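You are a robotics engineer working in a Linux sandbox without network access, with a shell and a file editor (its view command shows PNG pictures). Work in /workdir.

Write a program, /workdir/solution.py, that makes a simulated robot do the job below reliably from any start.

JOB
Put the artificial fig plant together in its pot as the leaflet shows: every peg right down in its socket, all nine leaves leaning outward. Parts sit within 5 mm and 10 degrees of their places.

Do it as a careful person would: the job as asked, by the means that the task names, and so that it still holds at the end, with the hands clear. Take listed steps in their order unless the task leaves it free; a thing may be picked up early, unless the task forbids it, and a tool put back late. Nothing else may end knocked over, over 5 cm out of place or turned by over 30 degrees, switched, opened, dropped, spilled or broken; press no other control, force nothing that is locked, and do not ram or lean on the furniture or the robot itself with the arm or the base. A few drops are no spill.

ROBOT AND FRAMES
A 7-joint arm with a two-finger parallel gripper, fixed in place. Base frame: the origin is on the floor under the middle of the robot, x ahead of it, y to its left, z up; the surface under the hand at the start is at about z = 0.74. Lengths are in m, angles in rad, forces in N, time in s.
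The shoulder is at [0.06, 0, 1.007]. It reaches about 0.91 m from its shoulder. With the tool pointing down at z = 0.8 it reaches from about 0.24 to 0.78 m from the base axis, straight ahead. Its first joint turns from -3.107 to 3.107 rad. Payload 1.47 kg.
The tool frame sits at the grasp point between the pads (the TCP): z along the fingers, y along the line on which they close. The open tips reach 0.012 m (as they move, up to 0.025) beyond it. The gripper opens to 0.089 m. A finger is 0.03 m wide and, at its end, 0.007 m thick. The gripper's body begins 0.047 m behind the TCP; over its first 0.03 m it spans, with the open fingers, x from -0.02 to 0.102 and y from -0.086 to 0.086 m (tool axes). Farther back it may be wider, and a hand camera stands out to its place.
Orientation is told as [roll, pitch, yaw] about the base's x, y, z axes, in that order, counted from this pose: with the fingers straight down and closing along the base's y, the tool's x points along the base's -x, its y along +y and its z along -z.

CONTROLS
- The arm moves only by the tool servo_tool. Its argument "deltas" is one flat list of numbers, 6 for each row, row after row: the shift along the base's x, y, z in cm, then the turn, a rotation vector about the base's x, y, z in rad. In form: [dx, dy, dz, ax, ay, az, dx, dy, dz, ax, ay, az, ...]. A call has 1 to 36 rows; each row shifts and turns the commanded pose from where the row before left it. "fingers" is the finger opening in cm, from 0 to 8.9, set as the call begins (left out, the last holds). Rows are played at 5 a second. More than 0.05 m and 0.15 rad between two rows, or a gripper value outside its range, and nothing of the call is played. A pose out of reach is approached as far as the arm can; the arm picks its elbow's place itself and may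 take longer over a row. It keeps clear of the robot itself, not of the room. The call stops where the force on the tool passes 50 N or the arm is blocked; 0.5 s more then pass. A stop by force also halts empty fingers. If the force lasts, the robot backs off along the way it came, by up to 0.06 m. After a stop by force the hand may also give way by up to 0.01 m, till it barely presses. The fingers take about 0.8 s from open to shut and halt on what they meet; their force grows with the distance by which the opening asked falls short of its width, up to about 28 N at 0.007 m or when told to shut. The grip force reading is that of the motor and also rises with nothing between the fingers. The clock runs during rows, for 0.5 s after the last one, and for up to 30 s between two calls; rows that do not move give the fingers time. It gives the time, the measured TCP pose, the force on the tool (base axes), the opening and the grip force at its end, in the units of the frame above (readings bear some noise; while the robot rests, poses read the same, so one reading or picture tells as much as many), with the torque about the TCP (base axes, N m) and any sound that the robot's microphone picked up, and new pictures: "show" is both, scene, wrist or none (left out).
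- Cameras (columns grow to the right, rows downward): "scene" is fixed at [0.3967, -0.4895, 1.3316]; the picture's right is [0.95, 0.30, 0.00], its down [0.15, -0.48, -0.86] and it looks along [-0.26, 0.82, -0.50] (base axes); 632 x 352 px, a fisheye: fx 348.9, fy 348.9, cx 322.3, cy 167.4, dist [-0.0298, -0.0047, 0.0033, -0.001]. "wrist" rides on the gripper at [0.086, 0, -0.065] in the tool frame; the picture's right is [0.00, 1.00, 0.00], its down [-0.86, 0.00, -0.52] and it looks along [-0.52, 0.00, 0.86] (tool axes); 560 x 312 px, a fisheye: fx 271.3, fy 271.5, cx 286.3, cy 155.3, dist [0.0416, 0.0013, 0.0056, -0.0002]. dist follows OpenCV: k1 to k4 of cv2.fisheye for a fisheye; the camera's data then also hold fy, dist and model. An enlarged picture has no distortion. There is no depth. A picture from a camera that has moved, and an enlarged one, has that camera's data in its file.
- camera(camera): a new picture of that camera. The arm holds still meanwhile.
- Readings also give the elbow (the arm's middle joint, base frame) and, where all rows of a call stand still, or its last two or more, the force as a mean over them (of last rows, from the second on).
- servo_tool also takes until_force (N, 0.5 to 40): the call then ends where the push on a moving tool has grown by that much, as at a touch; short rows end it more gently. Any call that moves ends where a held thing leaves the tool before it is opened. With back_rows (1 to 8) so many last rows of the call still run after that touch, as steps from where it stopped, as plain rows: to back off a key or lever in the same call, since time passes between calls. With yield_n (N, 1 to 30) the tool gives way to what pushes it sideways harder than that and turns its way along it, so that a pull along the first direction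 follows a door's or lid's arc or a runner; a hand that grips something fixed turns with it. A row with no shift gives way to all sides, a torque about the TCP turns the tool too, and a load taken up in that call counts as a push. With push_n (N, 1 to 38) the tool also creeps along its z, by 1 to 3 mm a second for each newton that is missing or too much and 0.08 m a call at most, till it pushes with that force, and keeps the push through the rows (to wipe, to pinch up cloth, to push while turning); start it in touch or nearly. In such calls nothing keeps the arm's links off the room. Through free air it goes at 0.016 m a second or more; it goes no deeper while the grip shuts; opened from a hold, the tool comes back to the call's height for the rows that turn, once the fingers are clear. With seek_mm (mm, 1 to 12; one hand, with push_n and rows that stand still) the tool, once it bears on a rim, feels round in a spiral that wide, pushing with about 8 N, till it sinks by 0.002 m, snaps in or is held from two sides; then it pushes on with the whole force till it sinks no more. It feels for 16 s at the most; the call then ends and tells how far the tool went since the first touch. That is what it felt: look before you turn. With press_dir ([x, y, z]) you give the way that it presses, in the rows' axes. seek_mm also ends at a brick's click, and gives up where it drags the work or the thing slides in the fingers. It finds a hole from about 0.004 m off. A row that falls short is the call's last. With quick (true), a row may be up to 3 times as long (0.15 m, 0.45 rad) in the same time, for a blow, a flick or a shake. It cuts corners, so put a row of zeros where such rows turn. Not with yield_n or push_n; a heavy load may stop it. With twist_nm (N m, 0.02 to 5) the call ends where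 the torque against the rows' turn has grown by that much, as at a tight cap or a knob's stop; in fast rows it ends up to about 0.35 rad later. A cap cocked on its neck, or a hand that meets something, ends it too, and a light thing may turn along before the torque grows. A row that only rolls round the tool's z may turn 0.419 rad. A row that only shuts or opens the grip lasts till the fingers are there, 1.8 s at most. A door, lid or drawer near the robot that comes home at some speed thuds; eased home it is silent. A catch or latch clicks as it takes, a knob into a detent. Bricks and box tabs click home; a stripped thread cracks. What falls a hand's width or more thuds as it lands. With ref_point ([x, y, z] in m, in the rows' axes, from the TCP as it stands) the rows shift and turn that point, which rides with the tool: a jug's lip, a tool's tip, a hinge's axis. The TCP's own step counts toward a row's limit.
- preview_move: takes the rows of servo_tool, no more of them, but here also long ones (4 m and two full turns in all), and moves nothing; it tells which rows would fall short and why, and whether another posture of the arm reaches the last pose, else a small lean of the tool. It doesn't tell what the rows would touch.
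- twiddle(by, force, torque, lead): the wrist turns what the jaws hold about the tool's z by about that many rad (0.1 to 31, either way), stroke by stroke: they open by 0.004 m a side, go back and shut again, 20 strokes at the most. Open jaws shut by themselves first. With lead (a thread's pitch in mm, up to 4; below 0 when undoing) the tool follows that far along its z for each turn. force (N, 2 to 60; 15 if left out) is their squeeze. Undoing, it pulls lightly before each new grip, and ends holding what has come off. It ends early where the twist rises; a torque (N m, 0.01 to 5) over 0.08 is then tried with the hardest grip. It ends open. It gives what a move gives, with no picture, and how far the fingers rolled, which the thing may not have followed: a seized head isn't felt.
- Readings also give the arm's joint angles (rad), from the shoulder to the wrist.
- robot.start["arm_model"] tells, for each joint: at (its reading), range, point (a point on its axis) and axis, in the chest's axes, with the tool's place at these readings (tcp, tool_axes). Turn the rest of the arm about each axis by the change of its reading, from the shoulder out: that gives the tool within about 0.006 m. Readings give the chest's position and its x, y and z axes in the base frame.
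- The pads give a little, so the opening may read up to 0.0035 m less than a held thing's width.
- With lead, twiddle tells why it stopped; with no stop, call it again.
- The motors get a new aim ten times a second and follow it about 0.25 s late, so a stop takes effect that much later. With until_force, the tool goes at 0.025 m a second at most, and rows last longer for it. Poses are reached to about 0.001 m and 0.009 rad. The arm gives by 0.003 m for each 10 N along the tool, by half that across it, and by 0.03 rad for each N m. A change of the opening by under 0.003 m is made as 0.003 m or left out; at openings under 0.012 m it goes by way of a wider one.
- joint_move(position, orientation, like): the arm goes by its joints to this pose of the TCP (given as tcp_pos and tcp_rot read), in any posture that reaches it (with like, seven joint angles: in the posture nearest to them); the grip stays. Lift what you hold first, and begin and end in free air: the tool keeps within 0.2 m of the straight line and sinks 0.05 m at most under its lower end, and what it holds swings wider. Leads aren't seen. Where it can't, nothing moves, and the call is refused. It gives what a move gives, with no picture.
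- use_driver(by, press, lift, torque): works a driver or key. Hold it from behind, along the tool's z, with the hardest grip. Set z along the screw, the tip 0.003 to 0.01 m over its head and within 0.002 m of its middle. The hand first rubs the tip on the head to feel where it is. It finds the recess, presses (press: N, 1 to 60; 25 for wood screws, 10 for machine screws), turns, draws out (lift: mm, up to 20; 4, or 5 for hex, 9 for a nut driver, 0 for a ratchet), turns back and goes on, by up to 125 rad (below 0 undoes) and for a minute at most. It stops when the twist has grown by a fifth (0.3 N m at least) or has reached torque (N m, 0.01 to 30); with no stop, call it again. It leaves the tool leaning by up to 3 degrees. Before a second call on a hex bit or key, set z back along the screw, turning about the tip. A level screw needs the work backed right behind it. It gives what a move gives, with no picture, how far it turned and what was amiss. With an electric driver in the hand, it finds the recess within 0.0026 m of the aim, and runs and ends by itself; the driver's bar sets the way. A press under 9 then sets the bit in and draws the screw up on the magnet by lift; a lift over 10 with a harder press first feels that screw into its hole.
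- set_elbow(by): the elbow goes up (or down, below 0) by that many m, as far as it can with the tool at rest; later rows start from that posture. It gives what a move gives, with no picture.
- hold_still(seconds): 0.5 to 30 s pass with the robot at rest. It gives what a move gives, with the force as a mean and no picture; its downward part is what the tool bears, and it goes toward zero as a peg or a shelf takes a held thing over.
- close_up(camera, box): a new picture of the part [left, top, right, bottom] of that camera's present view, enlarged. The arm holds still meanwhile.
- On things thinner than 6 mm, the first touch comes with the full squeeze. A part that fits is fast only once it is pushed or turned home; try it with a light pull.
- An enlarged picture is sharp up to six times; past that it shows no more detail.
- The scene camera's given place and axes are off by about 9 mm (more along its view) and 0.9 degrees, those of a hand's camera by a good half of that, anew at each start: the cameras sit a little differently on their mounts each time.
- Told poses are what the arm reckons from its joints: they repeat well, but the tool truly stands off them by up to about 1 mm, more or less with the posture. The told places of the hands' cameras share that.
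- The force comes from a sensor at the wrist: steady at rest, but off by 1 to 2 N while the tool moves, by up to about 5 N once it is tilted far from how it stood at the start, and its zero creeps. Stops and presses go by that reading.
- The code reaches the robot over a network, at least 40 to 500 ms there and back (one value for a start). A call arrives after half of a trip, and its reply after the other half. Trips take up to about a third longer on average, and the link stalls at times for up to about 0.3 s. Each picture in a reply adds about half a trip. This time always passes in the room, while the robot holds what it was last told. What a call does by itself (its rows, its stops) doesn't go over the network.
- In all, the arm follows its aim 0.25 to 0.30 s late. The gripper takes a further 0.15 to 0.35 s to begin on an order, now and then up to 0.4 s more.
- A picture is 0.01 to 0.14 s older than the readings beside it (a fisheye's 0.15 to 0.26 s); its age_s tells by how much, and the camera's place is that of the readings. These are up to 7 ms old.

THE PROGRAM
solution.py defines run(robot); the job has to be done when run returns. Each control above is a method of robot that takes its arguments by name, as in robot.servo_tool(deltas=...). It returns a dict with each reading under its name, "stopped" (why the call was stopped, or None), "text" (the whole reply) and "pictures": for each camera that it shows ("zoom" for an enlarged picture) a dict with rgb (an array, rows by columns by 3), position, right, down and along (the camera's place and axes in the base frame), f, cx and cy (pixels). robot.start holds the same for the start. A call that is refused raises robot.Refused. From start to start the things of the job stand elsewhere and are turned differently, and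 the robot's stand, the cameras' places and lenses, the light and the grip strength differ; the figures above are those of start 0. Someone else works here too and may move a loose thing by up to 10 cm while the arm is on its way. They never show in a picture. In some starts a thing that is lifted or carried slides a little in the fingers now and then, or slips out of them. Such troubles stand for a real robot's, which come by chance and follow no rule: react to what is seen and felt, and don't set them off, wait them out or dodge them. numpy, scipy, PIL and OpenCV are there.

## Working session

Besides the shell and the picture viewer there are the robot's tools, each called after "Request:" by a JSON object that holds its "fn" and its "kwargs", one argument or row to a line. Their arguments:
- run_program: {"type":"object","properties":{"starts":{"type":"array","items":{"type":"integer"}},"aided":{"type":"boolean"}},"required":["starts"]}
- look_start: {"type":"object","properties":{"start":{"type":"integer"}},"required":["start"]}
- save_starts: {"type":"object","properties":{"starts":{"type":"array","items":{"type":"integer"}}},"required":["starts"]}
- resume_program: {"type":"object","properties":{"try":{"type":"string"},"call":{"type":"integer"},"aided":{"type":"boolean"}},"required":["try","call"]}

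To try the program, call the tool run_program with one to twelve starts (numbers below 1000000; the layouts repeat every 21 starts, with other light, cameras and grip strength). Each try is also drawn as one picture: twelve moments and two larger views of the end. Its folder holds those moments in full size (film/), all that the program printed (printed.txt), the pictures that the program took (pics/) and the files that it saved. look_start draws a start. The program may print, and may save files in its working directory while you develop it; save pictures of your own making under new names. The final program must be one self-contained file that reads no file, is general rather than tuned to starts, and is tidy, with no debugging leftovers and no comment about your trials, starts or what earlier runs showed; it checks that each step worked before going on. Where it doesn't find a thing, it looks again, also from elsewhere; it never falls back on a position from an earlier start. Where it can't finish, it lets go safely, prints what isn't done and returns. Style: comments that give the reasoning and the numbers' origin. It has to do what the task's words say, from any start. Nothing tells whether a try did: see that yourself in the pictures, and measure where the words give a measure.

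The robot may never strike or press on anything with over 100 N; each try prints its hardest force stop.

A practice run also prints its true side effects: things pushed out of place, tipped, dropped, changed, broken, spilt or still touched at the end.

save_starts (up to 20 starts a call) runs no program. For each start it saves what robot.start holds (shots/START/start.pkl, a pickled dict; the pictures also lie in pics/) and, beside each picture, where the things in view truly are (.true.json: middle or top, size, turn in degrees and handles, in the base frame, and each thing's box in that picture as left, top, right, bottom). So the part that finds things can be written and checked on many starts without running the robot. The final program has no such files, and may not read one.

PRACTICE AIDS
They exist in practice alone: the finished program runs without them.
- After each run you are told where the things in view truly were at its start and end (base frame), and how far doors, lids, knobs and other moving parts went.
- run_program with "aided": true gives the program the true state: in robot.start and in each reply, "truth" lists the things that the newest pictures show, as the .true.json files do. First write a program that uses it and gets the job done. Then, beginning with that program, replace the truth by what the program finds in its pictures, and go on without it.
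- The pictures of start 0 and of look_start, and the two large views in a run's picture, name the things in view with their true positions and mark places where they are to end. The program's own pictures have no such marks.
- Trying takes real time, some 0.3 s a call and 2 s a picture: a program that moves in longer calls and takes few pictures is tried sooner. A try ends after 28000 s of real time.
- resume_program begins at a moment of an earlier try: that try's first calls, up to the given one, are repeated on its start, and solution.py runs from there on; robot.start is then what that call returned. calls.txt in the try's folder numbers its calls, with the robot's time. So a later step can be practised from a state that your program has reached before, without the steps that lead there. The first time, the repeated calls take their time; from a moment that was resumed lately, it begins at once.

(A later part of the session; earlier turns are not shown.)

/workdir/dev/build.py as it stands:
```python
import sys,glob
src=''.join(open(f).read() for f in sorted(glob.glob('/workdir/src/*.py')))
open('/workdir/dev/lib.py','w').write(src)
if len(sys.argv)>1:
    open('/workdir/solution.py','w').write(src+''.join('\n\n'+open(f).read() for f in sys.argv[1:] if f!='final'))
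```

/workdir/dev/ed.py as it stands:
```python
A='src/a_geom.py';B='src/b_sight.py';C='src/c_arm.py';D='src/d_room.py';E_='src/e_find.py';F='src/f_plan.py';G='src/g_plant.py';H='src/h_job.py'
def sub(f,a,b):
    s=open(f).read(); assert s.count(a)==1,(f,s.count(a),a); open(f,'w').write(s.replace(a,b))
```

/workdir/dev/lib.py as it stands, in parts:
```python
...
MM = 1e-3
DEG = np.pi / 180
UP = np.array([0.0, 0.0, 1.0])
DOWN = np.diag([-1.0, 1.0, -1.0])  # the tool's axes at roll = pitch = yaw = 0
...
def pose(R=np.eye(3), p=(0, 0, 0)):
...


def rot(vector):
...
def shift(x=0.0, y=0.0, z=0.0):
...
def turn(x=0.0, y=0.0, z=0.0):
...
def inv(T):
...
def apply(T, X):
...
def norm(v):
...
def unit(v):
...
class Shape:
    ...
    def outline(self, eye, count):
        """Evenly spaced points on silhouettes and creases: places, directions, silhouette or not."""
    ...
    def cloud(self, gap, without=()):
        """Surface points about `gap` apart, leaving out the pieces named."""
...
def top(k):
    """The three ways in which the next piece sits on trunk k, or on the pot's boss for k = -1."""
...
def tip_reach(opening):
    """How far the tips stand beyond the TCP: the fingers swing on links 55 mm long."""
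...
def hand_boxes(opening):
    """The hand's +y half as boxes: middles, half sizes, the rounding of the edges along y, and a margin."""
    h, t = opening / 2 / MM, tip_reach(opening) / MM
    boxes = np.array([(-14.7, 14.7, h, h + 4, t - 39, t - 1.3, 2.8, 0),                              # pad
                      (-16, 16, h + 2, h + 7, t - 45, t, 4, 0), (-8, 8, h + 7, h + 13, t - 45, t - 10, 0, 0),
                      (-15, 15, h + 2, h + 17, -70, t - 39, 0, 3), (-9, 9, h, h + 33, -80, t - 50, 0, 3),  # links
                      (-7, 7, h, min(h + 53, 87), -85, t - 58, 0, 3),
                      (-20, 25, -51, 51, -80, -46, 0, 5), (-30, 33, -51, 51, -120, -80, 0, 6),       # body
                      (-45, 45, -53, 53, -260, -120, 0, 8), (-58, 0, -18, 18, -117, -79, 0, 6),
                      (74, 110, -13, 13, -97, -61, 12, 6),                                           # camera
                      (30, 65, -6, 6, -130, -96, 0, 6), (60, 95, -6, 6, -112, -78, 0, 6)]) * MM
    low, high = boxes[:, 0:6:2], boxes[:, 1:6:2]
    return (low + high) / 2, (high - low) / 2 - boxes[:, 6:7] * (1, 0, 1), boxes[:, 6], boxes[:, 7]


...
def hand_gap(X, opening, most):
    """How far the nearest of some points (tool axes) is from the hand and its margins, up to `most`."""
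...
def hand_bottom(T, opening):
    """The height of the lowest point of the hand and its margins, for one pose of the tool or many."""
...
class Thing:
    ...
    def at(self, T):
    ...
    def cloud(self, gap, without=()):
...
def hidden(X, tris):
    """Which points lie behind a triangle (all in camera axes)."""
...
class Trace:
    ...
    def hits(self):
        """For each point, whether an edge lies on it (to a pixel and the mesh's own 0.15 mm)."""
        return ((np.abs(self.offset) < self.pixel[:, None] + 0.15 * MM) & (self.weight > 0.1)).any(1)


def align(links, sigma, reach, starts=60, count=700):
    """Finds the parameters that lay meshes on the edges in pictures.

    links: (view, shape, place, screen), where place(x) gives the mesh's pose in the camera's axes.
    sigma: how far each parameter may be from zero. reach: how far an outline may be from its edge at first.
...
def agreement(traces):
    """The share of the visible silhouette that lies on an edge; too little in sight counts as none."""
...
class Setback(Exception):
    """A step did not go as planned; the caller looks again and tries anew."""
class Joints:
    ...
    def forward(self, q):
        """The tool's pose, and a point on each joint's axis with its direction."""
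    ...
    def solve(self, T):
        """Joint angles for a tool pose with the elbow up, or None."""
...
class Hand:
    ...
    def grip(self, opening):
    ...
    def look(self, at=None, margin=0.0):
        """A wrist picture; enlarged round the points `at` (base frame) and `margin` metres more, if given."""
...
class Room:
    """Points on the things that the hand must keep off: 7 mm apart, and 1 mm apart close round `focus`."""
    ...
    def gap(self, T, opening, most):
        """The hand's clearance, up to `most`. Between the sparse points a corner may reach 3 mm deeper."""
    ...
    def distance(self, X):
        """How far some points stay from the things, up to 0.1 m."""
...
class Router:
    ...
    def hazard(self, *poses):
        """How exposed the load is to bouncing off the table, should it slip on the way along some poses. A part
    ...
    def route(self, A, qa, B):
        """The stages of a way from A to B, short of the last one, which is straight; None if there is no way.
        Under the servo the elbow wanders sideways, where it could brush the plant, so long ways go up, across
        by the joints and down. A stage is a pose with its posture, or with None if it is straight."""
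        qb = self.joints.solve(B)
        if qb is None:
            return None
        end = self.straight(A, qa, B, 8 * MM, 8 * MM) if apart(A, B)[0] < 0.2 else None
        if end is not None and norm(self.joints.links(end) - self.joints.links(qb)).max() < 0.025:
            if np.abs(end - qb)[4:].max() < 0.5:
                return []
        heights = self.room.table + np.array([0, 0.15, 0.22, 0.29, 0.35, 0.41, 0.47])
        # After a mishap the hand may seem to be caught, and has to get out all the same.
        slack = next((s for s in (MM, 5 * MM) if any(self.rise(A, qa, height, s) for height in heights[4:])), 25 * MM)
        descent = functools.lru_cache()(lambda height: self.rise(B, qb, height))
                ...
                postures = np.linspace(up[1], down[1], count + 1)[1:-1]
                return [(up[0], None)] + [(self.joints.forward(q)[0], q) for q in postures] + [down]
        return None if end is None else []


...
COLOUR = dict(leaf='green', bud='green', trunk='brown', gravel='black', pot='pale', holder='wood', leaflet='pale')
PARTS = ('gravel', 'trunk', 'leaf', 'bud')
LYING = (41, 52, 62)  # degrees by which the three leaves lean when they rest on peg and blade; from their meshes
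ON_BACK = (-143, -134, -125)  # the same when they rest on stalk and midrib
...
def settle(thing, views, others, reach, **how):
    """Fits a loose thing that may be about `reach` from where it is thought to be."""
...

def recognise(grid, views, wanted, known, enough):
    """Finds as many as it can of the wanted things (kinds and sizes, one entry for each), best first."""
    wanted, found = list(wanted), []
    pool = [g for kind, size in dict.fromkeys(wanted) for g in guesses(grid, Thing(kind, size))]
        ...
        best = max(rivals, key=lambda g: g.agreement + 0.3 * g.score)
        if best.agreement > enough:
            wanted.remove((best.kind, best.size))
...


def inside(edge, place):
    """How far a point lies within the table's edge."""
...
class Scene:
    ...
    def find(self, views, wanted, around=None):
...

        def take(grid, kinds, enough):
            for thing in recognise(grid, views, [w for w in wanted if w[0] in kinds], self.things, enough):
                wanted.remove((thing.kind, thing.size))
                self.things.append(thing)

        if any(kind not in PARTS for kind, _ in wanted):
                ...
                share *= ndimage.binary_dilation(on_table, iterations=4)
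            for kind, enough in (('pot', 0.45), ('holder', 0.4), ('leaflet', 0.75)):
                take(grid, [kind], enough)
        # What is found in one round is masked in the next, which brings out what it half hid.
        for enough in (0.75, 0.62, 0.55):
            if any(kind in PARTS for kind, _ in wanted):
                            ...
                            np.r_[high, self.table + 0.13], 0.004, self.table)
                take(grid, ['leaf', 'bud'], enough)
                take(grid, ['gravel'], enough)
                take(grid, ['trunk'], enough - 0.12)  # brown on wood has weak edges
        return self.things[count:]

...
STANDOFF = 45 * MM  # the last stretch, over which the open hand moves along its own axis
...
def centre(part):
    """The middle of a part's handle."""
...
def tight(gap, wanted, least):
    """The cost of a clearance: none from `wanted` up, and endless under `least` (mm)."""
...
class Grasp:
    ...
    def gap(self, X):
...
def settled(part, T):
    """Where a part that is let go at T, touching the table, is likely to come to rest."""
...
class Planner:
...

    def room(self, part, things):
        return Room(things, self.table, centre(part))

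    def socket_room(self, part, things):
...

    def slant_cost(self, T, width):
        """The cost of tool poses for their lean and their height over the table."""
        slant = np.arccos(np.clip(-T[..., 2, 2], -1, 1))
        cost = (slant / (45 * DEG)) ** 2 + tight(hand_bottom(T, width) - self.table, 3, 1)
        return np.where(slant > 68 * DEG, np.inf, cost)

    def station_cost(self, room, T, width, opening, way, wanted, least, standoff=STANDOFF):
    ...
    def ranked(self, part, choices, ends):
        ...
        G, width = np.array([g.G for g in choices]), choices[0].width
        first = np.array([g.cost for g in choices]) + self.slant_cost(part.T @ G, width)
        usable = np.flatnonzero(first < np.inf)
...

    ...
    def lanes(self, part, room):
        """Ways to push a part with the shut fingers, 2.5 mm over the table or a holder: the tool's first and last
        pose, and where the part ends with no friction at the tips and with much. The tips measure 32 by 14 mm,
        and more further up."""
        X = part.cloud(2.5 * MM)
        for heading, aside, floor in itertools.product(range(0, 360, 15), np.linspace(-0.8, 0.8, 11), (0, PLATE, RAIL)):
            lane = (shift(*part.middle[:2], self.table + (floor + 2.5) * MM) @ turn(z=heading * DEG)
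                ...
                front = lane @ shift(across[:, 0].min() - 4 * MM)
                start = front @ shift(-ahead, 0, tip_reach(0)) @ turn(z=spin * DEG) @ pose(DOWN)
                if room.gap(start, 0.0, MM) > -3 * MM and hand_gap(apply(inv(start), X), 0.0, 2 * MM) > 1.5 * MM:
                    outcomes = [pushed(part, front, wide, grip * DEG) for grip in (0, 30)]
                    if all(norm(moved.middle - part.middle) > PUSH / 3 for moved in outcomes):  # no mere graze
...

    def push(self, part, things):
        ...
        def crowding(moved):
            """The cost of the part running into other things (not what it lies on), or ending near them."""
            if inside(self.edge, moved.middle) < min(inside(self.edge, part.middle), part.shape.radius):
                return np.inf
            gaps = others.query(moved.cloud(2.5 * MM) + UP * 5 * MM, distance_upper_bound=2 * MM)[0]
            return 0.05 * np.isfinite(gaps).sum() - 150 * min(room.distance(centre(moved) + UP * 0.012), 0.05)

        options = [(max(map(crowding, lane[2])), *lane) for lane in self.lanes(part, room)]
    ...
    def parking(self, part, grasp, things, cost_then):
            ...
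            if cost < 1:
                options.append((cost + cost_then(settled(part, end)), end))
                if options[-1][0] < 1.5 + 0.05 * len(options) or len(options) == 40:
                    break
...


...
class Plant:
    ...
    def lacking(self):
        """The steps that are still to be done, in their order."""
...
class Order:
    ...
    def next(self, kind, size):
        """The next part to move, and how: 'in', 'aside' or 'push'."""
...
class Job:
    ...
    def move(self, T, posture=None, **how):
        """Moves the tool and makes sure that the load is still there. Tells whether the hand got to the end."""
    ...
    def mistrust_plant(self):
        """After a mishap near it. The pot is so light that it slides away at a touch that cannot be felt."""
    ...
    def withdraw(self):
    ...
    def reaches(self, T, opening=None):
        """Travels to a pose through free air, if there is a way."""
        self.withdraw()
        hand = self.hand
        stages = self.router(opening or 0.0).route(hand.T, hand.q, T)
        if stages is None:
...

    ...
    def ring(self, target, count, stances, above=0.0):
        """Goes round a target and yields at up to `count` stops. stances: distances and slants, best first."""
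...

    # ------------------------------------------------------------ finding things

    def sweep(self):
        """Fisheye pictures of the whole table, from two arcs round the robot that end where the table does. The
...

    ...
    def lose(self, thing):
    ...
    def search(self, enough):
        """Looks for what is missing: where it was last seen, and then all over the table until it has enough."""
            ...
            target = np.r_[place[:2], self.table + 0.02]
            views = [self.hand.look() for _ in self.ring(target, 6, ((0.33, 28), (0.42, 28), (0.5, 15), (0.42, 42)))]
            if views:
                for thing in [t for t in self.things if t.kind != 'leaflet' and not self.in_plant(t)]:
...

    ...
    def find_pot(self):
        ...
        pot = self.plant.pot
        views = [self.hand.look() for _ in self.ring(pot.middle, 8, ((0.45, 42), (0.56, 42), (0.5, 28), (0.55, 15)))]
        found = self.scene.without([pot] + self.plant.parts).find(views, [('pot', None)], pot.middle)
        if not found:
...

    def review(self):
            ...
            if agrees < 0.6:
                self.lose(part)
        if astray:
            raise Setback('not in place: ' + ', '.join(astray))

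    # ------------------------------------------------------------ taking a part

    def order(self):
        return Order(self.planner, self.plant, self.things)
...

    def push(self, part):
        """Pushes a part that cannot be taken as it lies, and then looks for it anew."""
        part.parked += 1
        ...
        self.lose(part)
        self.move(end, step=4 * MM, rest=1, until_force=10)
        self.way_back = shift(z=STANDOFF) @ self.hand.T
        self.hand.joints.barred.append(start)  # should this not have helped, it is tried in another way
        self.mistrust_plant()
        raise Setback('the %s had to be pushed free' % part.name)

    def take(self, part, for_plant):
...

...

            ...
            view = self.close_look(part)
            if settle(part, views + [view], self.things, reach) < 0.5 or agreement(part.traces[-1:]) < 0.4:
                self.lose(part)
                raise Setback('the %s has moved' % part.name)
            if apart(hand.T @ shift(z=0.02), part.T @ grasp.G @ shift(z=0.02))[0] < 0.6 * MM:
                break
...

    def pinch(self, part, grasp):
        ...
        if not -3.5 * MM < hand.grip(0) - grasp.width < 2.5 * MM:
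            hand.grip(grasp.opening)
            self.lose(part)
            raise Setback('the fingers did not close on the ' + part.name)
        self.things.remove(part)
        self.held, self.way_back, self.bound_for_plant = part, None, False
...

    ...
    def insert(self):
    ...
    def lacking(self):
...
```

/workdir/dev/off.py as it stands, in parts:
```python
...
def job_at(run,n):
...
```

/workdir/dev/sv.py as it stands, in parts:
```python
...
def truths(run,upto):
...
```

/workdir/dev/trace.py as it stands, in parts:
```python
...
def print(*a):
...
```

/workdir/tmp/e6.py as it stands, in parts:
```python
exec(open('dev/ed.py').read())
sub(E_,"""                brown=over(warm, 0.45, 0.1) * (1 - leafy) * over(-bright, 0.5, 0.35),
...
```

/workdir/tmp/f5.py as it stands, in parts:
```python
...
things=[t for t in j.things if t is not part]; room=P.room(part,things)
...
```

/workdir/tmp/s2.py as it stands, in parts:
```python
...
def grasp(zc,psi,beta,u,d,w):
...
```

```bash
cd /workdir && dev/lg 039_start128 "#(59[7-9]|60[0-9]|61[0-9]|620) " 170 | grep -v '@' | cut -c1-170; python tmp/f4.py 039_start128 597
```

```text
 864.0 #597 things holder [0.538 0.301 0.753] 0; holder [ 0.511 -0.398 0.753] 0; leaflet [ 0.801 -0.247 0.873] 0; small leaf [ 0.456 -0.396 0.757] 51; small leaf [ 0.331 
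 864.0 #597 TAKE medium leaf [ 0.353 -0.55 0.755] tilt 131 False
 864.0 #598 joint 0 {} p [0.3881,-0.5058,0.8936] F [1.3,-0.9,-0.1] w 0.0 q [-1.35,0.54,0.16,1.65,0.73,1.09,-2.51] like [0.02,0.0,-0.02,-0.01,0.01,0.01,-0.0]
 867.5 #599 joint 0 {} p [0.2501,-0.5987,0.8088] F [-0.1,-1.7,-0.8] w 0.0 q [-1.67,0.67,0.19,1.84,1.48,0.85,-2.4] like [0.02,0.0,-0.03,-0.01,0.01,0.02,0.0]
 869.3 #601 servo 3 {'fingers': 2.03} p [0.2505,-0.5984,0.8096] F [0.4,-1.3,-0.7] w 0.02 q [-1.67,0.67,0.19,1.85,1.48,0.85,-2.4]
 871.4 #603 fit medium leaf r6.0 a 0.92 [0.61,-0.57,-0.93,0.3,0.05,0.3]
 871.4 #605 servo 5 {'fingers': 2.03} p [0.3062,-0.5337,0.7935] F [0.1,-1.5,-0.9] w 0.02 q [-1.61,0.58,0.26,2.05,1.69,0.76,-2.56]
 874.2 #606 fit medium leaf r4.0 a 0.93 [0.91,0.97] [0.35,-0.23,-0.28,-0.12,-0.07,-0.23]
 874.2 #607 servo 7 {'until_force': 10} p [0.3302,-0.5419,0.7797] F [-0.2,-1.1,-1.1] w 0.02 q [-1.57,0.66,0.27,1.98,1.74,0.73,-2.59]
 877.2 #608 fit medium leaf r2.0 a 0.93 [0.91,0.97] [0.1,0.15,0.07,-0.03,0.0,-0.04]
 877.2 #609 servo 5 {'until_force': 10} p [0.3428,-0.5469,0.7728] F [0.1,-1.3,-0.7] w 0.02 q [-1.54,0.69,0.28,1.94,1.74,0.7,-2.58]
 879.6 #610 fit medium leaf r1.5 a 0.93 [0.91,0.96] [0.09,-0.24,0.27,0.05,0.04,0.11]
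 879.6 #610 PINCH medium leaf [ 0.354 -0.549 0.756] tilt 131 spin -0 pitch 168
 879.6 #611 servo 1 {'fingers': 0.0} p [0.3428,-0.5469,0.7728] F [0.1,-1.4,-0.8] w 0.0125 q [-1.54,0.69,0.28,1.94,1.74,0.7,-2.58]
 881.4 #612 servo 8 {} p [0.3427,-0.5466,0.8174] F [0.2,-1.6,-0.9] w 0.0125 q [-1.56,0.58,0.3,1.98,1.69,0.69,-2.48]
 881.4 #612 truth medium plastic leaf [0.402,-0.566,0.805] 130
 883.8 #613 fit medium leaf r2.0 a 0.96 [0.01,0.08,-0.01,-0.08,0.05,-0.35]
 883.8 #613 PARK
 883.8 #614 servo 5 {} p [0.3106,-0.4955,1.0312] F [0.4,-1.3,-0.5] w 0.0125 q [-1.58,-0.04,0.24,2.2,1.4,0.85,-1.95]
 883.8 #614 truth medium plastic leaf [0.37,-0.516,1.018] 130
 886.9 #615 joint 0 {} p [0.2841,-0.4522,0.9643] F [0.0,-0.6,-0.2] w 0.0125 q [-1.53,-0.05,0.28,2.22,0.63,0.78,-1.75] like [-0.08,0.0,0.08,-0.0,0.0,0.0,-0.0]
 886.9 #615 truth medium plastic leaf [0.33,-0.456,0.919] 162
 888.8 #616 joint 0 {} p [0.2497,-0.4611,0.9557] F [-1.0,0.0,-0.7] w 0.0125 q [-1.25,-0.06,0.1,2.24,-0.14,0.7,-1.55] like [0.01,0.0,-0.01,-0.0,0.0,0.0,-0.01]
 888.8 #616 truth medium plastic leaf [0.268,-0.468,0.894] 157
 890.6 #617 joint 0 {} p [0.2637,-0.4886,0.9913] F [-2.3,0.7,-1.8] w 0.0125 q [-1.08,-0.09,0.02,2.26,-0.91,0.62,-1.34] like [-0.0,-0.0,0.0,0.0,-0.0,-0.0,0.01]
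 890.6 #617 truth medium plastic leaf [0.263,-0.514,0.933] 128
 893.3 #618 joint 0 {} p [0.3053,-0.4941,1.0198] F [-3.1,0.2,-2.4] w 0.0125 q [-1.06,-0.1,0.07,2.28,-1.42,0.56,-1.21] like [-0.11,0.0,0.11,-0.0,0.01,-0.01,-0.01]
 893.3 #618 truth medium plastic leaf [0.303,-0.533,0.969] 112
 894.8 #618 >> DROP medium leaf at [0.3,-0.53] h 0.23 inland 0.03 axis 0.50
 894.8 #619 servo 1 {'fingers': 2.43} p [0.3044,-0.4948,1.0201] F [-3.0,0.3,-2.0] w 0.024 q [-1.06,-0.1,0.07,2.28,-1.42,0.56,-1.21]
 894.8 #619 truth medium plastic leaf [0.246,-0.63,0.747] 124
 896.3 #620 servo 1 {'fingers': 0.0} p [0.3044,-0.4948,1.0201] F [-3.0,0.3,-2.0] w 0.0 q [-1.06,-0.1,0.07,2.28,-1.42,0.56,-1.21]
 896.3 #620 truth medium plastic leaf [0.18,-0.906,0.02] 130
(<lib.Thing object at 0x7f1c718fa780>, 'aside')
```

View /workdir/tmp/a.png

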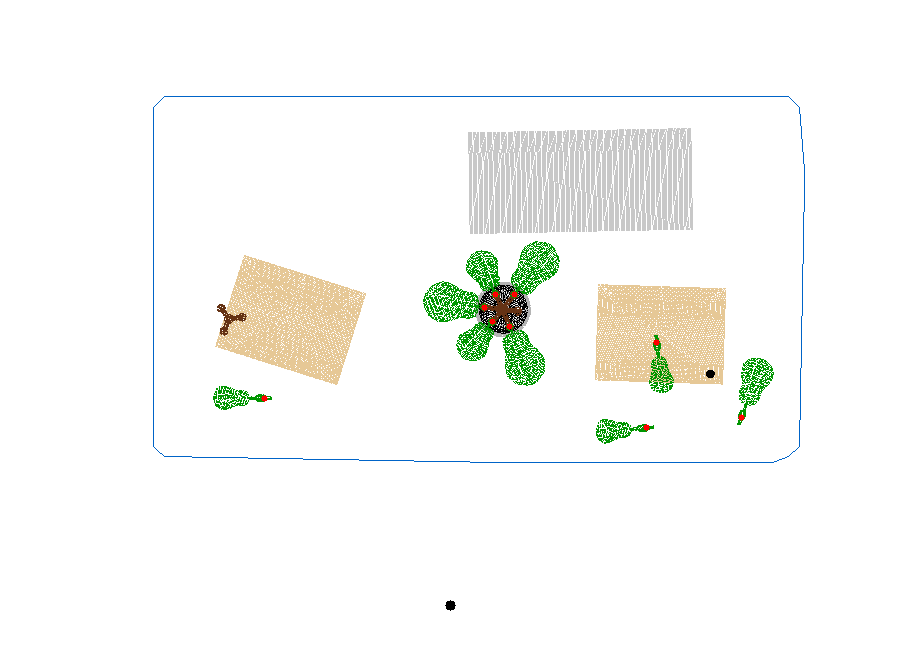

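```bash
cd /workdir && cat > tmp/f6.py <<'EOF'
import sys; sys.path.insert(0,'/workdir/dev')
from off import *
import os
for D in sorted(glob.glob('/workdir/runs/0[1-9][0-9]*')):
    run=os.path.basename(D)
    if not os.path.exists(D+'/log.txt'): continue
    L=open(D+'/log.txt').read().split('\n'); pot=None
    for i,l in enumerate(L):
        m=re.search(r'truth white plant pot (\[.*\])',l)
        if m: pot=np.array(eval(m[1]))
        m=re.search(r'#(\d+) >> Setback: the (.*) slipped',l)
        if m and pot is not None:
            n=int(m[1]); tr=[t for t in truths(run,n+3) if t[0]==m[2]]
            own=any('DROP' in x for x in L[max(0,i-25):i])
            if tr: print(run[:3],run[9:],'OWN' if own else 'nat',m[2][:3]+m[2][-5:],'z %.2f'%tr[-1][1][2],'ax %.2f'%norm((tr[-1][1]-pot)[:2]),'r %.2f'%norm(tr[-1][1][:2]),'t',tr[-1][2])
EOF
python tmp/f6.py | paste - - 
```

```text
021 42 nat sma leaf z 0.75 ax 0.63 r 0.65 t 125	021 45 nat med leaf z 0.74 ax 0.53 r 0.66 t 52
021 46 nat gral bed z 0.75 ax 0.17 r 0.45 t 180	021 47 nat sma leaf z 0.74 ax 0.34 r 0.51 t 63
023 50 nat sma leaf z 0.74 ax 0.48 r 0.41 t 63	023 55 nat sma leaf z 0.76 ax 0.40 r 0.69 t 123
026 55 nat sma leaf z 0.01 ax 0.83 r 0.54 t 125	030 76 nat lar leaf z 0.74 ax 0.24 r 0.64 t 42
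030 76 nat lar leaf z 0.74 ax 0.33 r 0.75 t 41	030 76 nat med leaf z 0.74 ax 0.44 r 0.49 t 52
030 78 nat lar leaf z 0.76 ax 0.29 r 0.59 t 54	030 80 nat lar leaf z 0.77 ax 0.35 r 0.84 t 146
030 80 nat med leaf z 0.76 ax 0.33 r 0.77 t 135	031 72 nat lar leaf z 0.75 ax 0.38 r 0.51 t 46
031 72 nat med leaf z 0.75 ax 0.10 r 0.49 t 57	031 90 nat sma leaf z 0.02 ax 0.35 r 0.35 t 130
031 95 nat gral bed z 0.75 ax 0.34 r 0.38 t 0	032 100 nat lar leaf z 0.74 ax 0.39 r 0.80 t 44
032 100 nat sma leaf z 1.01 ax 0.05 r 0.63 t 0	032 96 nat med leaf z 0.74 ax 0.13 r 0.59 t 54
032 96 nat sma leaf z 0.75 ax 0.58 r 0.76 t 125	032 97 nat lar leaf z 0.74 ax 0.36 r 0.72 t 41
036 109 nat sma leaf z 0.80 ax 0.45 r 0.51 t 3	036 109 nat budbud z 0.75 ax 0.43 r 0.51 t 88
038 120 nat med leaf z 0.75 ax 0.31 r 0.79 t 61	038 120 nat sma leaf z 0.74 ax 0.50 r 0.72 t 62
038 121 nat med leaf z 0.75 ax 0.49 r 0.67 t 50	039 126 OWN sma leaf z 0.76 ax 0.24 r 0.58 t 55
039 126 OWN lar leaf z 0.74 ax 0.33 r 0.68 t 41	039 126 OWN medtrunk z 0.82 ax 0.39 r 0.50 t 0
039 126 OWN medtrunk z 0.76 ax 0.24 r 0.43 t 58	039 127 OWN sma leaf z 0.75 ax 0.46 r 0.72 t 125
039 127 OWN sma leaf z 0.74 ax 0.35 r 0.55 t 63	039 127 OWN sma leaf z 0.76 ax 0.44 r 0.71 t 126
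039 127 nat sma leaf z 0.76 ax 0.45 r 0.71 t 126	039 127 OWN sma leaf z 0.76 ax 0.49 r 0.75 t 120
039 127 OWN sma leaf z 0.74 ax 0.44 r 0.62 t 63	039 128 OWN lar leaf z 0.77 ax 0.11 r 0.65 t 141
039 128 OWN med leaf z 0.76 ax 0.49 r 0.69 t 131	039 128 OWN med leaf z 0.02 ax 0.89 r 0.92 t 130
039 129 OWN sma leaf z 0.74 ax 0.21 r 0.41 t 61	039 129 OWN medtrunk z 0.77 ax 0.27 r 0.76 t 65
039 129 OWN shotrunk z 0.76 ax 0.27 r 0.38 t 64	039 129 OWN lar leaf z 0.74 ax 0.33 r 0.77 t 45
039 129 OWN medtrunk z 0.76 ax 0.27 r 0.72 t 67	039 130 OWN lar leaf z 0.74 ax 0.40 r 0.80 t 45
039 130 OWN lar leaf z 0.77 ax 0.27 r 0.82 t 148	039 131 OWN med leaf z 0.74 ax 0.38 r 0.55 t 52
039 131 OWN sma leaf z 0.75 ax 0.38 r 0.68 t 64	039 131 OWN med leaf z 0.75 ax 0.25 r 0.69 t 59
039 131 OWN med leaf z 0.74 ax 0.48 r 0.61 t 52	039 131 OWN med leaf z 0.73 ax 0.48 r 0.55 t 42
039 132 OWN med leaf z 0.75 ax 0.27 r 0.68 t 49	039 132 OWN med leaf z 0.75 ax 0.34 r 0.70 t 49
039 132 OWN lar leaf z 0.74 ax 0.38 r 0.73 t 41	039 132 OWN medtrunk z 0.76 ax 0.29 r 0.50 t 65
039 132 OWN medtrunk z 0.77 ax 0.10 r 0.64 t 65	039 133 OWN lontrunk z 0.86 ax 0.04 r 0.48 t 0
039 133 OWN lontrunk z 0.77 ax 0.09 r 0.49 t 70	
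```

```bash
cd /workdir && (python dev/rs.py '^02.* (.*leaf|bud|gravel)|^03[0-2].* (.*leaf|bud|gravel)' > tmp/rs_a.txt 2>&1 & python dev/rs.py '^03[3-9].* (.*leaf|bud|gravel)' > tmp/rs_b.txt 2>&1; wait); cat tmp/rs_a.txt tmp/rs_b.txt | sed 's/_start/_/; s/\[[-0-9. ]*\]//; s/medium/m/g; s/small/s/g; s/large/l/g; s/ leaf//g; s/tilt/t/' | paste - -
```

```text
021_42 425 s  125 off 0.17 -> ['s 4mm t 126 a 0.87 s 0.66'] 1s	021_44 59 gravel bed  0 off 0.05 -> ['gravel bed 1mm t 1 a 1.00 s 0.52'] 1s
021_45 373 l  4 off 0.07 -> [] 2s	021_45 598 m  52 off 0.00 -> ['m 2mm t 52 a 0.92 s 0.76'] 3s
021_46 176 gravel bed  180 off 0.11 -> ['gravel bed 8mm t 2 a 0.74 s 0.56'] 1s	021_46 255 gravel bed  180 off 0.00 -> ['gravel bed 8mm t 3 a 0.77 s 0.63'] 1s
021_47 134 s  63 off 0.03 -> ['s 1mm t 63 a 0.95 s 0.72'] 1s	023_50 688 s  63 off 0.29 -> ['s 102mm t 63 a 0.87 s 0.64'] 4s
023_50 736 s  63 off 0.14 -> ['s 138mm t 63 a 0.96 s 0.71'] 1s	023_55 673 s  123 off 0.11 -> ['s 3mm t 123 a 0.90 s 0.68'] 1s
026_54 478 m  52 off 0.69 -> ['m 688mm t 56 a 0.96 s 0.77'] 3s	026_54 527 m  52 off 0.69 -> ['leaflet 766mm t 0 a 0.87 s 0.59', 'm 688mm tilt 56 a 0.95 s 0.75'] 2s
026_54 576 m  52 off 0.69 -> ['leaflet 766mm t 0 a 0.88 s 0.61', 'm 688mm tilt 56 a 0.95 s 0.76'] 2s	026_54 919 m  56 off 0.00 -> ['m 1mm t 56 a 0.95 s 0.76'] 2s
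026_54 968 m  56 off 0.00 -> ['leaflet 279mm t 0 a 0.99 s 0.58', 'm 1mm tilt 56 a 0.96 s 0.76'] 2s	026_55 752 s  125 off 0.40 -> [] 1s
026_58 466 s  63 off 0.01 -> ['leaflet 202mm t 0 a 0.99 s 0.43', 's 1mm tilt 62 a 0.91 s 0.67'] 3s	027_54 462 m  52 off 0.17 -> ['m 170mm t 55 a 0.93 s 0.70'] 3s
027_54 497 m  52 off 0.17 -> ['m 172mm t 56 a 0.92 s 0.69'] 3s	027_54 532 m  56 off 0.00 -> ['leaflet 278mm t 0 a 0.88 s 0.64', 'm 1mm tilt 56 a 0.94 s 0.70'] 3s
027_54 567 m  56 off 0.00 -> ['m 1mm t 56 a 0.93 s 0.70'] 3s	027_54 602 m  56 off 0.00 -> ['m 2mm t 54 a 0.96 s 0.70'] 3s
027_54 708 m  54 off 0.00 -> ['m 0mm t 56 a 0.93 s 0.70'] 3s	027_54 743 m  54 off 0.00 -> ['leaflet 277mm t 0 a 0.86 s 0.62', 'm 2mm tilt 56 a 0.95 s 0.70'] 3s
027_54 778 m  54 off 0.00 -> ['leaflet 271mm t 0 a 0.87 s 0.60', 'm 2mm tilt 56 a 0.94 s 0.71'] 2s	027_54 848 m  54 off 0.00 -> ['leaflet 275mm t 0 a 1.00 s 0.63', 'm 1mm tilt 56 a 0.95 s 0.71'] 3s
028_54 477 m  56 off 0.05 -> ['m 1mm t 56 a 0.93 s 0.70'] 3s	028_54 510 m  65 off 0.03 -> ['leaflet 301mm t 0 a 1.00 s 0.62', 'm 1mm tilt 64 a 0.84 s 0.63'] 2s
028_54 536 m  130 off 0.04 -> ['m 2mm t 131 a 0.95 s 0.72'] 3s	029_54 460 m  56 off 0.02 -> ['m 0mm t 56 a 0.92 s 0.71'] 2s
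029_54 491 m  54 off 0.02 -> ['leaflet 276mm t 0 a 0.87 s 0.60', 'm 2mm tilt 54 a 0.95 s 0.69'] 2s	029_54 540 m  55 off 0.02 -> ['leaflet 280mm t 0 a 0.89 s 0.59', 'm 1mm tilt 54 a 0.96 s 0.70'] 2s
030_66 650 m  130 off 0.16 -> [] 1s	030_66 895 m  130 off 0.44 -> [] 1s
030_66 1046 m  130 off 0.55 -> [] 1s	030_68 194 l  4 off 0.33 -> ['l 335mm t 40 a 0.95 s 0.78'] 1s
030_75 254 m  55 off 0.04 -> ['m 2mm t 53 a 0.96 s 0.70'] 1s	030_75 302 m  55 off 0.04 -> ['m 2mm t 54 a 0.98 s 0.69'] 1s
030_76 246 l  42 off 0.09 -> ['l 2mm t 42 a 0.92 s 0.75'] 1s	030_76 518 m  52 off 0.11 -> ['m 3mm t 54 a 0.95 s 0.76'] 1s
030_76 785 s  61 off 0.00 -> ['s 2mm t 63 a 0.95 s 0.74'] 1s	030_78 310 l  54 off 0.08 -> ['l 1mm t 54 a 0.94 s 0.66'] 1s
030_80 182 l  146 off 0.20 -> ['l 1mm t 149 a 0.95 s 0.76'] 1s	032_100 615 s  0 off 0.66 -> ['s 712mm t 63 a 0.91 s 0.63'] 1s
032_101 106 gravel bed  0 off 0.06 -> ['gravel bed 2mm t 1 a 1.00 s 0.48'] 0s	032_96 192 m  54 off 0.07 -> ['m 2mm t 54 a 0.95 s 0.77'] 1s
032_96 268 m  53 off 0.04 -> ['m 3mm t 54 a 0.97 s 0.77'] 1s	032_96 345 m  52 off 0.04 -> ['m 1mm t 52 a 0.96 s 0.73'] 1s
032_96 787 s  125 off 0.07 -> ['s 1mm t 125 a 0.94 s 0.67'] 1s	032_96 859 s  63 off 0.01 -> ['s 2mm t 63 a 0.96 s 0.70'] 1s
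036_109 196 s  3 off 0.22 -> ['s 223mm t 63 a 0.94 s 0.73'] 1s	036_109 737 bud  88 off 0.10 -> ['bud 3mm t 86 a 0.72 s 0.73'] 1s
036_109 776 bud  88 off 0.03 -> ['bud 2mm t 87 a 0.66 s 0.74'] 2s	036_117 238 m  54 off 0.05 -> ['m 3mm t 54 a 0.96 s 0.70'] 1s
038_120 228 m  52 off 0.01 -> ['m 2mm t 52 a 0.97 s 0.78'] 2s	038_120 696 s  62 off 0.01 -> ['s 2mm t 63 a 0.93 s 0.72'] 1s
038_121 444 m  50 off 0.04 -> ['m 3mm t 50 a 0.92 s 0.76'] 2s	038_123 104 gravel bed  0 off 0.07 -> ['gravel bed 2mm t 1 a 1.00 s 0.60'] 0s
039_126 215 s  55 off 0.03 -> ['s 2mm t 55 a 0.93 s 0.74'] 1s	039_126 358 l  41 off 0.12 -> ['l 2mm t 40 a 0.94 s 0.76'] 2s
039_127 580 s  125 off 0.09 -> ['s 2mm t 125 a 0.93 s 0.74'] 1s	039_127 646 s  63 off 0.03 -> ['s 2mm t 62 a 0.96 s 0.69'] 1s
039_127 714 s  126 off 0.07 -> ['s 1mm t 125 a 0.91 s 0.52'] 1s	039_127 750 s  126 off 0.01 -> ['s 2mm t 125 a 0.91 s 0.53'] 1s
039_127 785 s  120 off 0.04 -> ['s 2mm t 120 a 0.94 s 0.37'] 1s	039_127 930 s  63 off 0.15 -> ['s 1mm t 63 a 0.96 s 0.76'] 1s
039_128 351 l  141 off 0.06 -> ['l 4mm t 148 a 0.93 s 0.77'] 2s	039_128 582 m  131 off 0.03 -> ['m 1mm t 131 a 0.87 s 0.74'] 1s
039_128 621 m  130 off 0.39 -> [] 1s	039_128 806 m  130 off 0.95 -> [] 1s
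039_128 913 m  130 off 0.96 -> [] 1s	039_129 200 s  61 off 0.01 -> ['s 1mm t 61 a 0.97 s 0.73'] 1s
039_130 347 l  148 off 0.15 -> ['l 2mm t 149 a 0.95 s 0.72'] 2s	039_131 170 m  52 off 0.04 -> ['m 2mm t 52 a 0.97 s 0.74'] 1s
039_131 212 s  64 off 0.07 -> ['s 2mm t 66 a 0.90 s 0.74'] 1s	039_131 462 m  59 off 0.02 -> ['m 2mm t 60 a 0.94 s 0.76'] 1s
039_131 523 m  52 off 0.03 -> ['m 2mm t 52 a 0.95 s 0.77'] 2s	039_131 563 m  42 off 0.11 -> ['m 2mm t 42 a 0.90 s 0.72'] 1s
039_131 653 m  43 off 0.03 -> ['m 2mm t 42 a 0.91 s 0.74'] 2s	039_131 685 m  41 off 0.01 -> ['m 2mm t 42 a 0.92 s 0.65'] 2s
039_131 715 m  41 off 0.01 -> ['m 2mm t 41 a 0.90 s 0.75'] 1s	039_131 743 m  43 off 0.01 -> ['m 1mm t 42 a 0.90 s 0.66'] 1s
039_131 775 m  44 off 0.03 -> ['m 3mm t 42 a 0.93 s 0.74'] 2s	039_131 803 m  38 off 0.01 -> ['m 4mm t 42 a 0.89 s 0.74'] 2s
039_131 835 m  43 off 0.01 -> ['m 2mm t 42 a 0.91 s 0.66'] 2s	039_131 864 m  43 off 0.04 -> ['m 2mm t 42 a 0.93 s 0.65'] 1s
039_131 895 m  41 off 0.00 -> ['m 2mm t 41 a 0.90 s 0.70'] 1s	039_131 926 m  42 off 0.02 -> ['m 2mm t 42 a 0.91 s 0.74'] 2s
039_131 957 m  43 off 0.01 -> ['m 8mm t 51 a 0.61 s 0.54'] 10s	039_131 990 m  43 off 0.00 -> ['m 10mm t 42 a 0.91 s 0.67'] 2s
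039_131 1019 m  43 off 0.01 -> ['m 11mm t 41 a 0.89 s 0.72'] 1s	039_131 1052 m  41 off 0.01 -> ['m 2mm t 41 a 0.91 s 0.72'] 1s
039_131 1081 m  41 off 0.00 -> ['m 5mm t 41 a 0.91 s 0.71'] 1s	039_132 200 m  49 off 0.03 -> ['m 62mm t 65 a 0.90 s 0.48'] 2s
```

```bash
cd /workdir && cp -r src src_bak_039 && cat > tmp/e7.py <<'EOF'
exec(open('dev/ed.py').read())
# thresholds
sub(E_,"""PARTS = ('gravel', 'trunk', 'leaf', 'bud')
""","""# The least share of a thing's outline that has to lie on edges. Wood on wood, and white on pale blue, show few.
ENOUGH = dict(leaf=0.66, bud=0.55, trunk=0.52, gravel=0.55, pot=0.45, holder=0.4, leaflet=0.75)
PARTS = ('gravel', 'trunk', 'leaf', 'bud')
""")
sub(E_,"""def recognise(grid, views, wanted, known, enough):
    \"\"\"Finds as many as it can of the wanted things (kinds and sizes, one entry for each), best first.\"\"\"
""","""def recognise(grid, views, wanted, known, surplus):
    \"\"\"Finds as many as it can of the wanted things (kinds and sizes, one entry for each), best first. Each has to
    agree with the pictures by `surplus` more than is enough.\"\"\"
""")
sub(E_,"if best.agreement > enough:","if best.agreement > ENOUGH[best.kind] + surplus:")
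sub(E_,"""        def take(grid, kinds, enough):
            for thing in recognise(grid, views, [w for w in wanted if w[0] in kinds], self.things, enough):
                wanted.remove((thing.kind, thing.size))
                self.things.append(thing)
""","""        def take(grid, groups, surplus):
            for kinds in groups:
                for thing in recognise(grid, views, [w for w in wanted if w[0] in kinds], self.things, surplus):
                    wanted.remove((thing.kind, thing.size))
                    self.things.append(thing)
""")
sub(E_,"""            for kind, enough in (('pot', 0.45), ('holder', 0.4), ('leaflet', 0.75)):
                take(grid, [kind], enough)
""","""            take(grid, (['pot'], ['holder'], ['leaflet']), 0)
""")
sub(E_,"for enough in (0.75, 0.62, 0.55):","for surplus in (0.13, 0.06, 0):")
sub(E_,"""                take(grid, ['leaf', 'bud'], enough)
                take(grid, ['gravel'], enough)
                take(grid, ['trunk'], enough - 0.12)  # brown on wood has weak edges
""","""                take(grid, (['leaf', 'bud'], ['gravel'], ['trunk']), surplus)
""")
# hidden outline
sub(B,"""        return ((np.abs(self.offset) < self.pixel[:, None] + 0.15 * MM) & (self.weight > 0.1)).any(1)
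""","""        return ((np.abs(self.offset) < self.pixel[:, None] + 0.15 * MM) & (self.weight > 0.1)).any(1)

    def belied(self):
        \"\"\"Whether the picture speaks against the outline. It cannot where nearly all of that is hidden.\"\"\"
        hits = self.hits()[self.silhouette]
        return hits.sum() < 0.4 * len(hits) - 3
""")
sub(H,"""            if settle(part, views + [view], self.things, reach) < 0.5 or agreement(part.traces[-1:]) < 0.4:
                self.lose(part)
                raise Setback('the %s has moved' % part.name)
""","""            if settle(part, views + [view], self.things, reach) < 0.5 or part.traces[-1].belied():
                self.miss(part, 'the %s has moved')
""")
sub(H,"""            hand.grip(grasp.opening)
            self.lose(part)
            raise Setback('the fingers did not close on the ' + part.name)
""","""            hand.grip(grasp.opening)
            self.miss(part, 'the fingers did not close on the %s')
""")
sub(H,"""        self.lose(part)
        self.move(end, step=4 * MM, rest=1, until_force=10)
        self.way_back = shift(z=STANDOFF) @ self.hand.T
        self.hand.joints.barred.append(start)  # should this not have helped, it is tried in another way
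        self.mistrust_plant()
        raise Setback('the %s had to be pushed free' % part.name)
""","""        self.move(end, step=4 * MM, rest=1, until_force=10)
        self.way_back = shift(z=STANDOFF) @ self.hand.T
        self.mistrust_plant()
        self.miss(part, 'the %s had to be pushed free', start)
""")
sub(H,"""    def push(self, part):
""","""    def miss(self, part, why, approach=None):
        \"\"\"Leaves a part to be looked for anew. Should it still lie there, the hand will come in another way.\"\"\"
        self.lose(part)
        self.hand.joints.barred.append(self.hand.T if approach is None else approach)
        raise Setback(why % part.name)

    def push(self, part):
""")
# fingers are shut only in free air
sub(H,"""        self.withdraw()
        self.hand.grip(0)
        low, high""","""        low, high""")
sub(H,"""            views = [self.hand.look() for _ in self.ring(target, 6, ((0.33, 28), (0.42, 28), (0.5, 15), (0.42, 42)))]
""","""            views = self.look_round(target, 6, ((0.33, 28), (0.42, 28), (0.5, 15), (0.42, 42)))
""")
sub(H,"""        views = [self.hand.look() for _ in self.ring(pot.middle, 8, ((0.45, 42), (0.56, 42), (0.5, 28), (0.55, 15)))]
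""","""        views = self.look_round(pot.middle, 8, ((0.45, 42), (0.56, 42), (0.5, 28), (0.55, 15)))
""")
sub(H,"""    # ------------------------------------------------------------ finding things

""","""    def look_round(self, target, count, stances):
        \"\"\"Fisheye pictures from a ring. The fingers hide least when shut; up there, nothing can be between them.\"\"\"
        views = []
        for _ in self.ring(target, count, stances):
            if self.hand.opening > 2 * MM:
                self.hand.grip(0)
            views.append(self.hand.look())
        return views

    # ------------------------------------------------------------ finding things

""")
# leaning pushes
sub(F,"""        and more further up.\"\"\"
        X = part.cloud(2.5 * MM)
""","""        and more further up. Upright, the tool reaches 0.78 m; it leans to get further, by 0.25 m for each rad.\"\"\"
        X = part.cloud(2.5 * MM)
        slant = np.clip((norm(X[:, :2]).max() - 0.72) / 0.25, 0, 0.8)
        leaning = pose(rot(unit(np.cross(part.middle, UP)) * slant))
""")
sub(F,"""                start = front @ shift(-ahead, 0, tip_reach(0)) @ turn(z=spin * DEG) @ pose(DOWN)
                if room.gap(start, 0.0, MM) > -3 * MM and hand_gap(apply(inv(start), X), 0.0, 2 * MM) > 1.5 * MM:
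                    outcomes""","""                tool = leaning @ turn(z=(heading + spin) * DEG) @ pose(DOWN) @ shift(z=-tip_reach(0))
                tool = shift(z=-hand_bottom(tool, 0.0)) @ tool
                starts = (shift(*apply(front, (-ahead - more * slant, 0, 0))) @ tool for more in (0, 0.02, 0.04))
                start = next((T for T in starts if hand_gap(apply(inv(T), X), 0.0, 2 * MM) > 1.5 * MM), None)
                if start is not None and room.gap(start, 0.0, MM) > -3 * MM:
                    outcomes""")
sub(F,"""            \"\"\"The cost of the part running into other things (not what it lies on), or ending near them.\"\"\"
""","""            \"\"\"The cost of the part running into other things (not what it lies on), or ending near them or far out.\"\"\"
""")
sub(F,"""            return 0.05 * np.isfinite(gaps).sum() - 150 * min(room.distance(centre(moved) + UP * 0.012), 0.05)
""","""            return (0.05 * np.isfinite(gaps).sum() - 150 * min(room.distance(centre(moved) + UP * 0.012), 0.05)
                    + 60 * max(norm(centre(moved)[:2]) - 0.75, 0))
""")
# overhang
sub(F,"""    def room(self, part, things):
        return Room(things, self.table, centre(part))
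""","""    def hangs_over(self, part):
        \"\"\"Whether a part's handle is beyond the table's edge, where the fingers may go lower than the top.\"\"\"
        return inside(self.edge, centre(part)) < 0

    def room(self, part, things):
        room = Room(things, self.table, centre(part))
        if self.hangs_over(part):
            places = centre(part)[:2] + 3 * MM * np.mgrid[-30:30, -30:30].reshape(2, -1).T
            room.near = np.vstack([room.near] + [(*p, self.table) for p in places if inside(self.edge, p) > -5 * MM])
        return room
""")
sub(F,"""    def slant_cost(self, T, width):
        \"\"\"The cost of tool poses for their lean and their height over the table.\"\"\"
        slant = np.arccos(np.clip(-T[..., 2, 2], -1, 1))
        cost = (slant / (45 * DEG)) ** 2 + tight(hand_bottom(T, width) - self.table, 3, 1)
        return np.where(slant > 68 * DEG, np.inf, cost)
""","""    def slant_cost(self, T, width, over_edge=False):
        \"\"\"The cost of tool poses for their lean and their height over the table.\"\"\"
        slant, height = np.arccos(np.clip(-T[..., 2, 2], -1, 1)), hand_bottom(T, width) - self.table
        if over_edge:  # it need only come back over the top at the standoff
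            height = np.where(height + STANDOFF * np.cos(slant) > 3 * MM, np.maximum(height, MM), height)
        return np.where(slant > 68 * DEG, np.inf, (slant / (45 * DEG)) ** 2 + tight(height, 3, 1))
""")
sub(F,"self.slant_cost(part.T @ G, width)","self.slant_cost(part.T @ G, width, self.hangs_over(part))")
sub(F,"""                options.append((cost + cost_then(settled(part, end)), end))
""","""                cost += 10 * max(0.12 - inside(self.edge, part.at(end).middle), 0)
                options.append((cost + cost_then(settled(part, end)), end))
""")
# the route's true hazard
sub(D,"""        heights = self.room.table + np.array([0, 0.15, 0.22, 0.29, 0.35, 0.41, 0.47])
        # After""","""        ways = list(itertools.islice(self.detours(A, qa, B, qb), 1 if self.load is None else 6))
        if len(ways) > 1:  # the joints swing a load wide of the straight line
            ways.sort(key=lambda stages: self.hazard(A, *(T for T, _ in stages), B))
        return ways[0] if ways else None if end is None else []

    def detours(self, A, qa, B, qb):
        \"\"\"The stages of each free way up from A, across and down to B.\"\"\"
        heights = self.room.table + np.array([0, 0.15, 0.22, 0.29, 0.35, 0.41, 0.47])
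        # After""")
sub(D,"""                return [(up[0], None)] + [(self.joints.forward(q)[0], q) for q in postures] + [down]
        return None if end is None else []
""","""                yield [(up[0], None)] + [(self.joints.forward(q)[0], q) for q in postures] + [down]
""")
EOF
python tmp/e7.py && python dev/build.py && awk 'length>120' src/*.py; python tmp/f5.py 039_start130 364; python tmp/f5.py 039_start131 642; cat tmp/c2.py
```

```text
large leaf push [[-0.776  0.413 -0.477  0.82 ]
 [ 0.356  0.911  0.211  0.273]
 [ 0.521 -0.006 -0.853  0.766]
 [ 0.     0.     0.     1.   ]]
Counter({'slant': 3280, 'reach': 1056, 'station': 150, 'own': 14}) None
None 1.690657615661621
medium leaf aside [[ 0.745 -0.425  0.513  0.499]
 [ 0.204  0.878  0.432 -0.089]
 [-0.635 -0.218  0.741  0.727]
 [ 0.     0.     0.     1.   ]]
Counter({'slant': 4500}) Plan(cost=np.float64(2.1877550946297193), part=<lib.Thing object at 0x7fc22b75fa10>, grasp=<lib.Grasp object at 0x7fc2292b4f80>, end=array([[ 0.61566148,  0.        ,  0.78801075,  0.        ],
       [ 0.        ,  1.        ,  0.        ,  0.        ],
       [-0.78801075,  0.        ,  0.61566148,  0.75187717],
       [ 0.        ,  0.        ,  0.        ,  1.        ]]))
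(array([[-6.12323400e-17, -1.00000000e+00,  0.00000000e+00,
         4.73673880e-01],
       [-1.00000000e+00,  6.12323400e-17,  0.00000000e+00,
        -8.72457672e-02],
       [ 0.00000000e+00,  0.00000000e+00, -1.00000000e+00,
         7.67438343e-01],
       [ 0.00000000e+00,  0.00000000e+00,  0.00000000e+00,
         1.00000000e+00]]), array([[-6.12323400e-17, -1.00000000e+00,  0.00000000e+00,
         5.38673880e-01],
       [-1.00000000e+00,  6.12323400e-17,  0.00000000e+00,
        -8.72457672e-02],
       [ 0.00000000e+00,  0.00000000e+00, -1.00000000e+00,
         7.67438343e-01],
       [ 0.00000000e+00,  0.00000000e+00,  0.00000000e+00,
         1.00000000e+00]])) 6.6318066120147705
import sys,time; sys.path.insert(0,'/workdir/dev')
from off import *
import lib
old={}; exec(''.join(open(f).read() for f in sorted(glob.glob('src_bak_036/*.py'))),old)
moves=pickle.load(open(sys.argv[1],'rb')); jobs={}
tot=collections.defaultdict(lambda:np.zeros(5))
for m in moves:
    if m['run'] not in jobs: jobs[m['run']]=job_at(m['run'],m['n'])
    job=jobs[m['run']]; J=job.hand.joints; part=Thing(*m['part']); load=apply(inv(m['G']),part.shape.cloud(7*MM))
    room=Room([Thing(*t) for t in m['things']],job.table); w=handle(part)[2]*MM; A=m['A']; qa=J.solve(A)
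    if qa is None: continue
    new=Router(J,room,w,load,0,job.scene.edge); line=[]
    for name in ('old',1,3):
        r=old['Router'](J,room,w,load) if name=='old' else new; sys.modules[Router.__module__].SPAN=name; Router.climbs.__globals__['SPAN']=name; t0=time.process_time()
        for B in m['B']:
            st=r.route(A,qa,B)
            if st is not None: break
        if st is None: line.append('none'); tot[name][4]+=1; continue
        path=[A]; q=None
        for T,qq in st:
            if qq is None: path.append(T); q=J.track(T,qa)
            else: path+=[J.forward(x)[0] for x in np.linspace(q,qq,5)[1:]]; q=qq
        path.append(B); X=np.array([apply(T,load.mean(0)) for T in path]); Ls=norm(np.diff(X,axis=0)).sum()
        hz=new.hazard(*path)-0.02*Ls; tot[name]+=(hz,Ls,time.process_time()-t0,hz/max(Ls,0.05),0); line.append('%.3f/%.2f'%(hz,Ls))
    if len(sys.argv)>2: print(part.name,*line)
for k,v in tot.items(): print(k,v.round(2))
```

```bash
cd /workdir && cat > tmp/f7.py <<'EOF'
import sys; sys.path.insert(0,'/workdir/dev')
from off import *
j=job_at(sys.argv[1],int(sys.argv[2])); part,how=j.order().next(*j.lacking[0]); P=j.planner
things=[t for t in j.things if t is not part]; room=Room(things,j.table)
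L=list(P.lanes(part,room)); print(len(L)); c=collections.Counter()
for s,e,o in L[:2]: print(s.round(3),(hand_bottom(s,0.)-j.table)/MM)
for s,e,o in L:
    c['reach',j.hand.joints.solve(s) is not None,j.hand.joints.solve(e) is not None]+=1
print(c)
EOF
python tmp/f7.py 039_start130 364
```

```text
110
[[ 0.475 -0.697  0.537  0.657]
 [-0.876 -0.434  0.211  0.311]
 [ 0.086 -0.57  -0.817  0.768]
 [ 0.     0.     0.     1.   ]] 2.4999999999999467
[[-0.475  0.697  0.537  0.657]
 [ 0.876  0.434  0.211  0.311]
 [-0.086  0.57  -0.817  0.768]
 [ 0.     0.     0.     1.   ]] 2.4999999999999467
Counter({('reach', True, True): 110})
```

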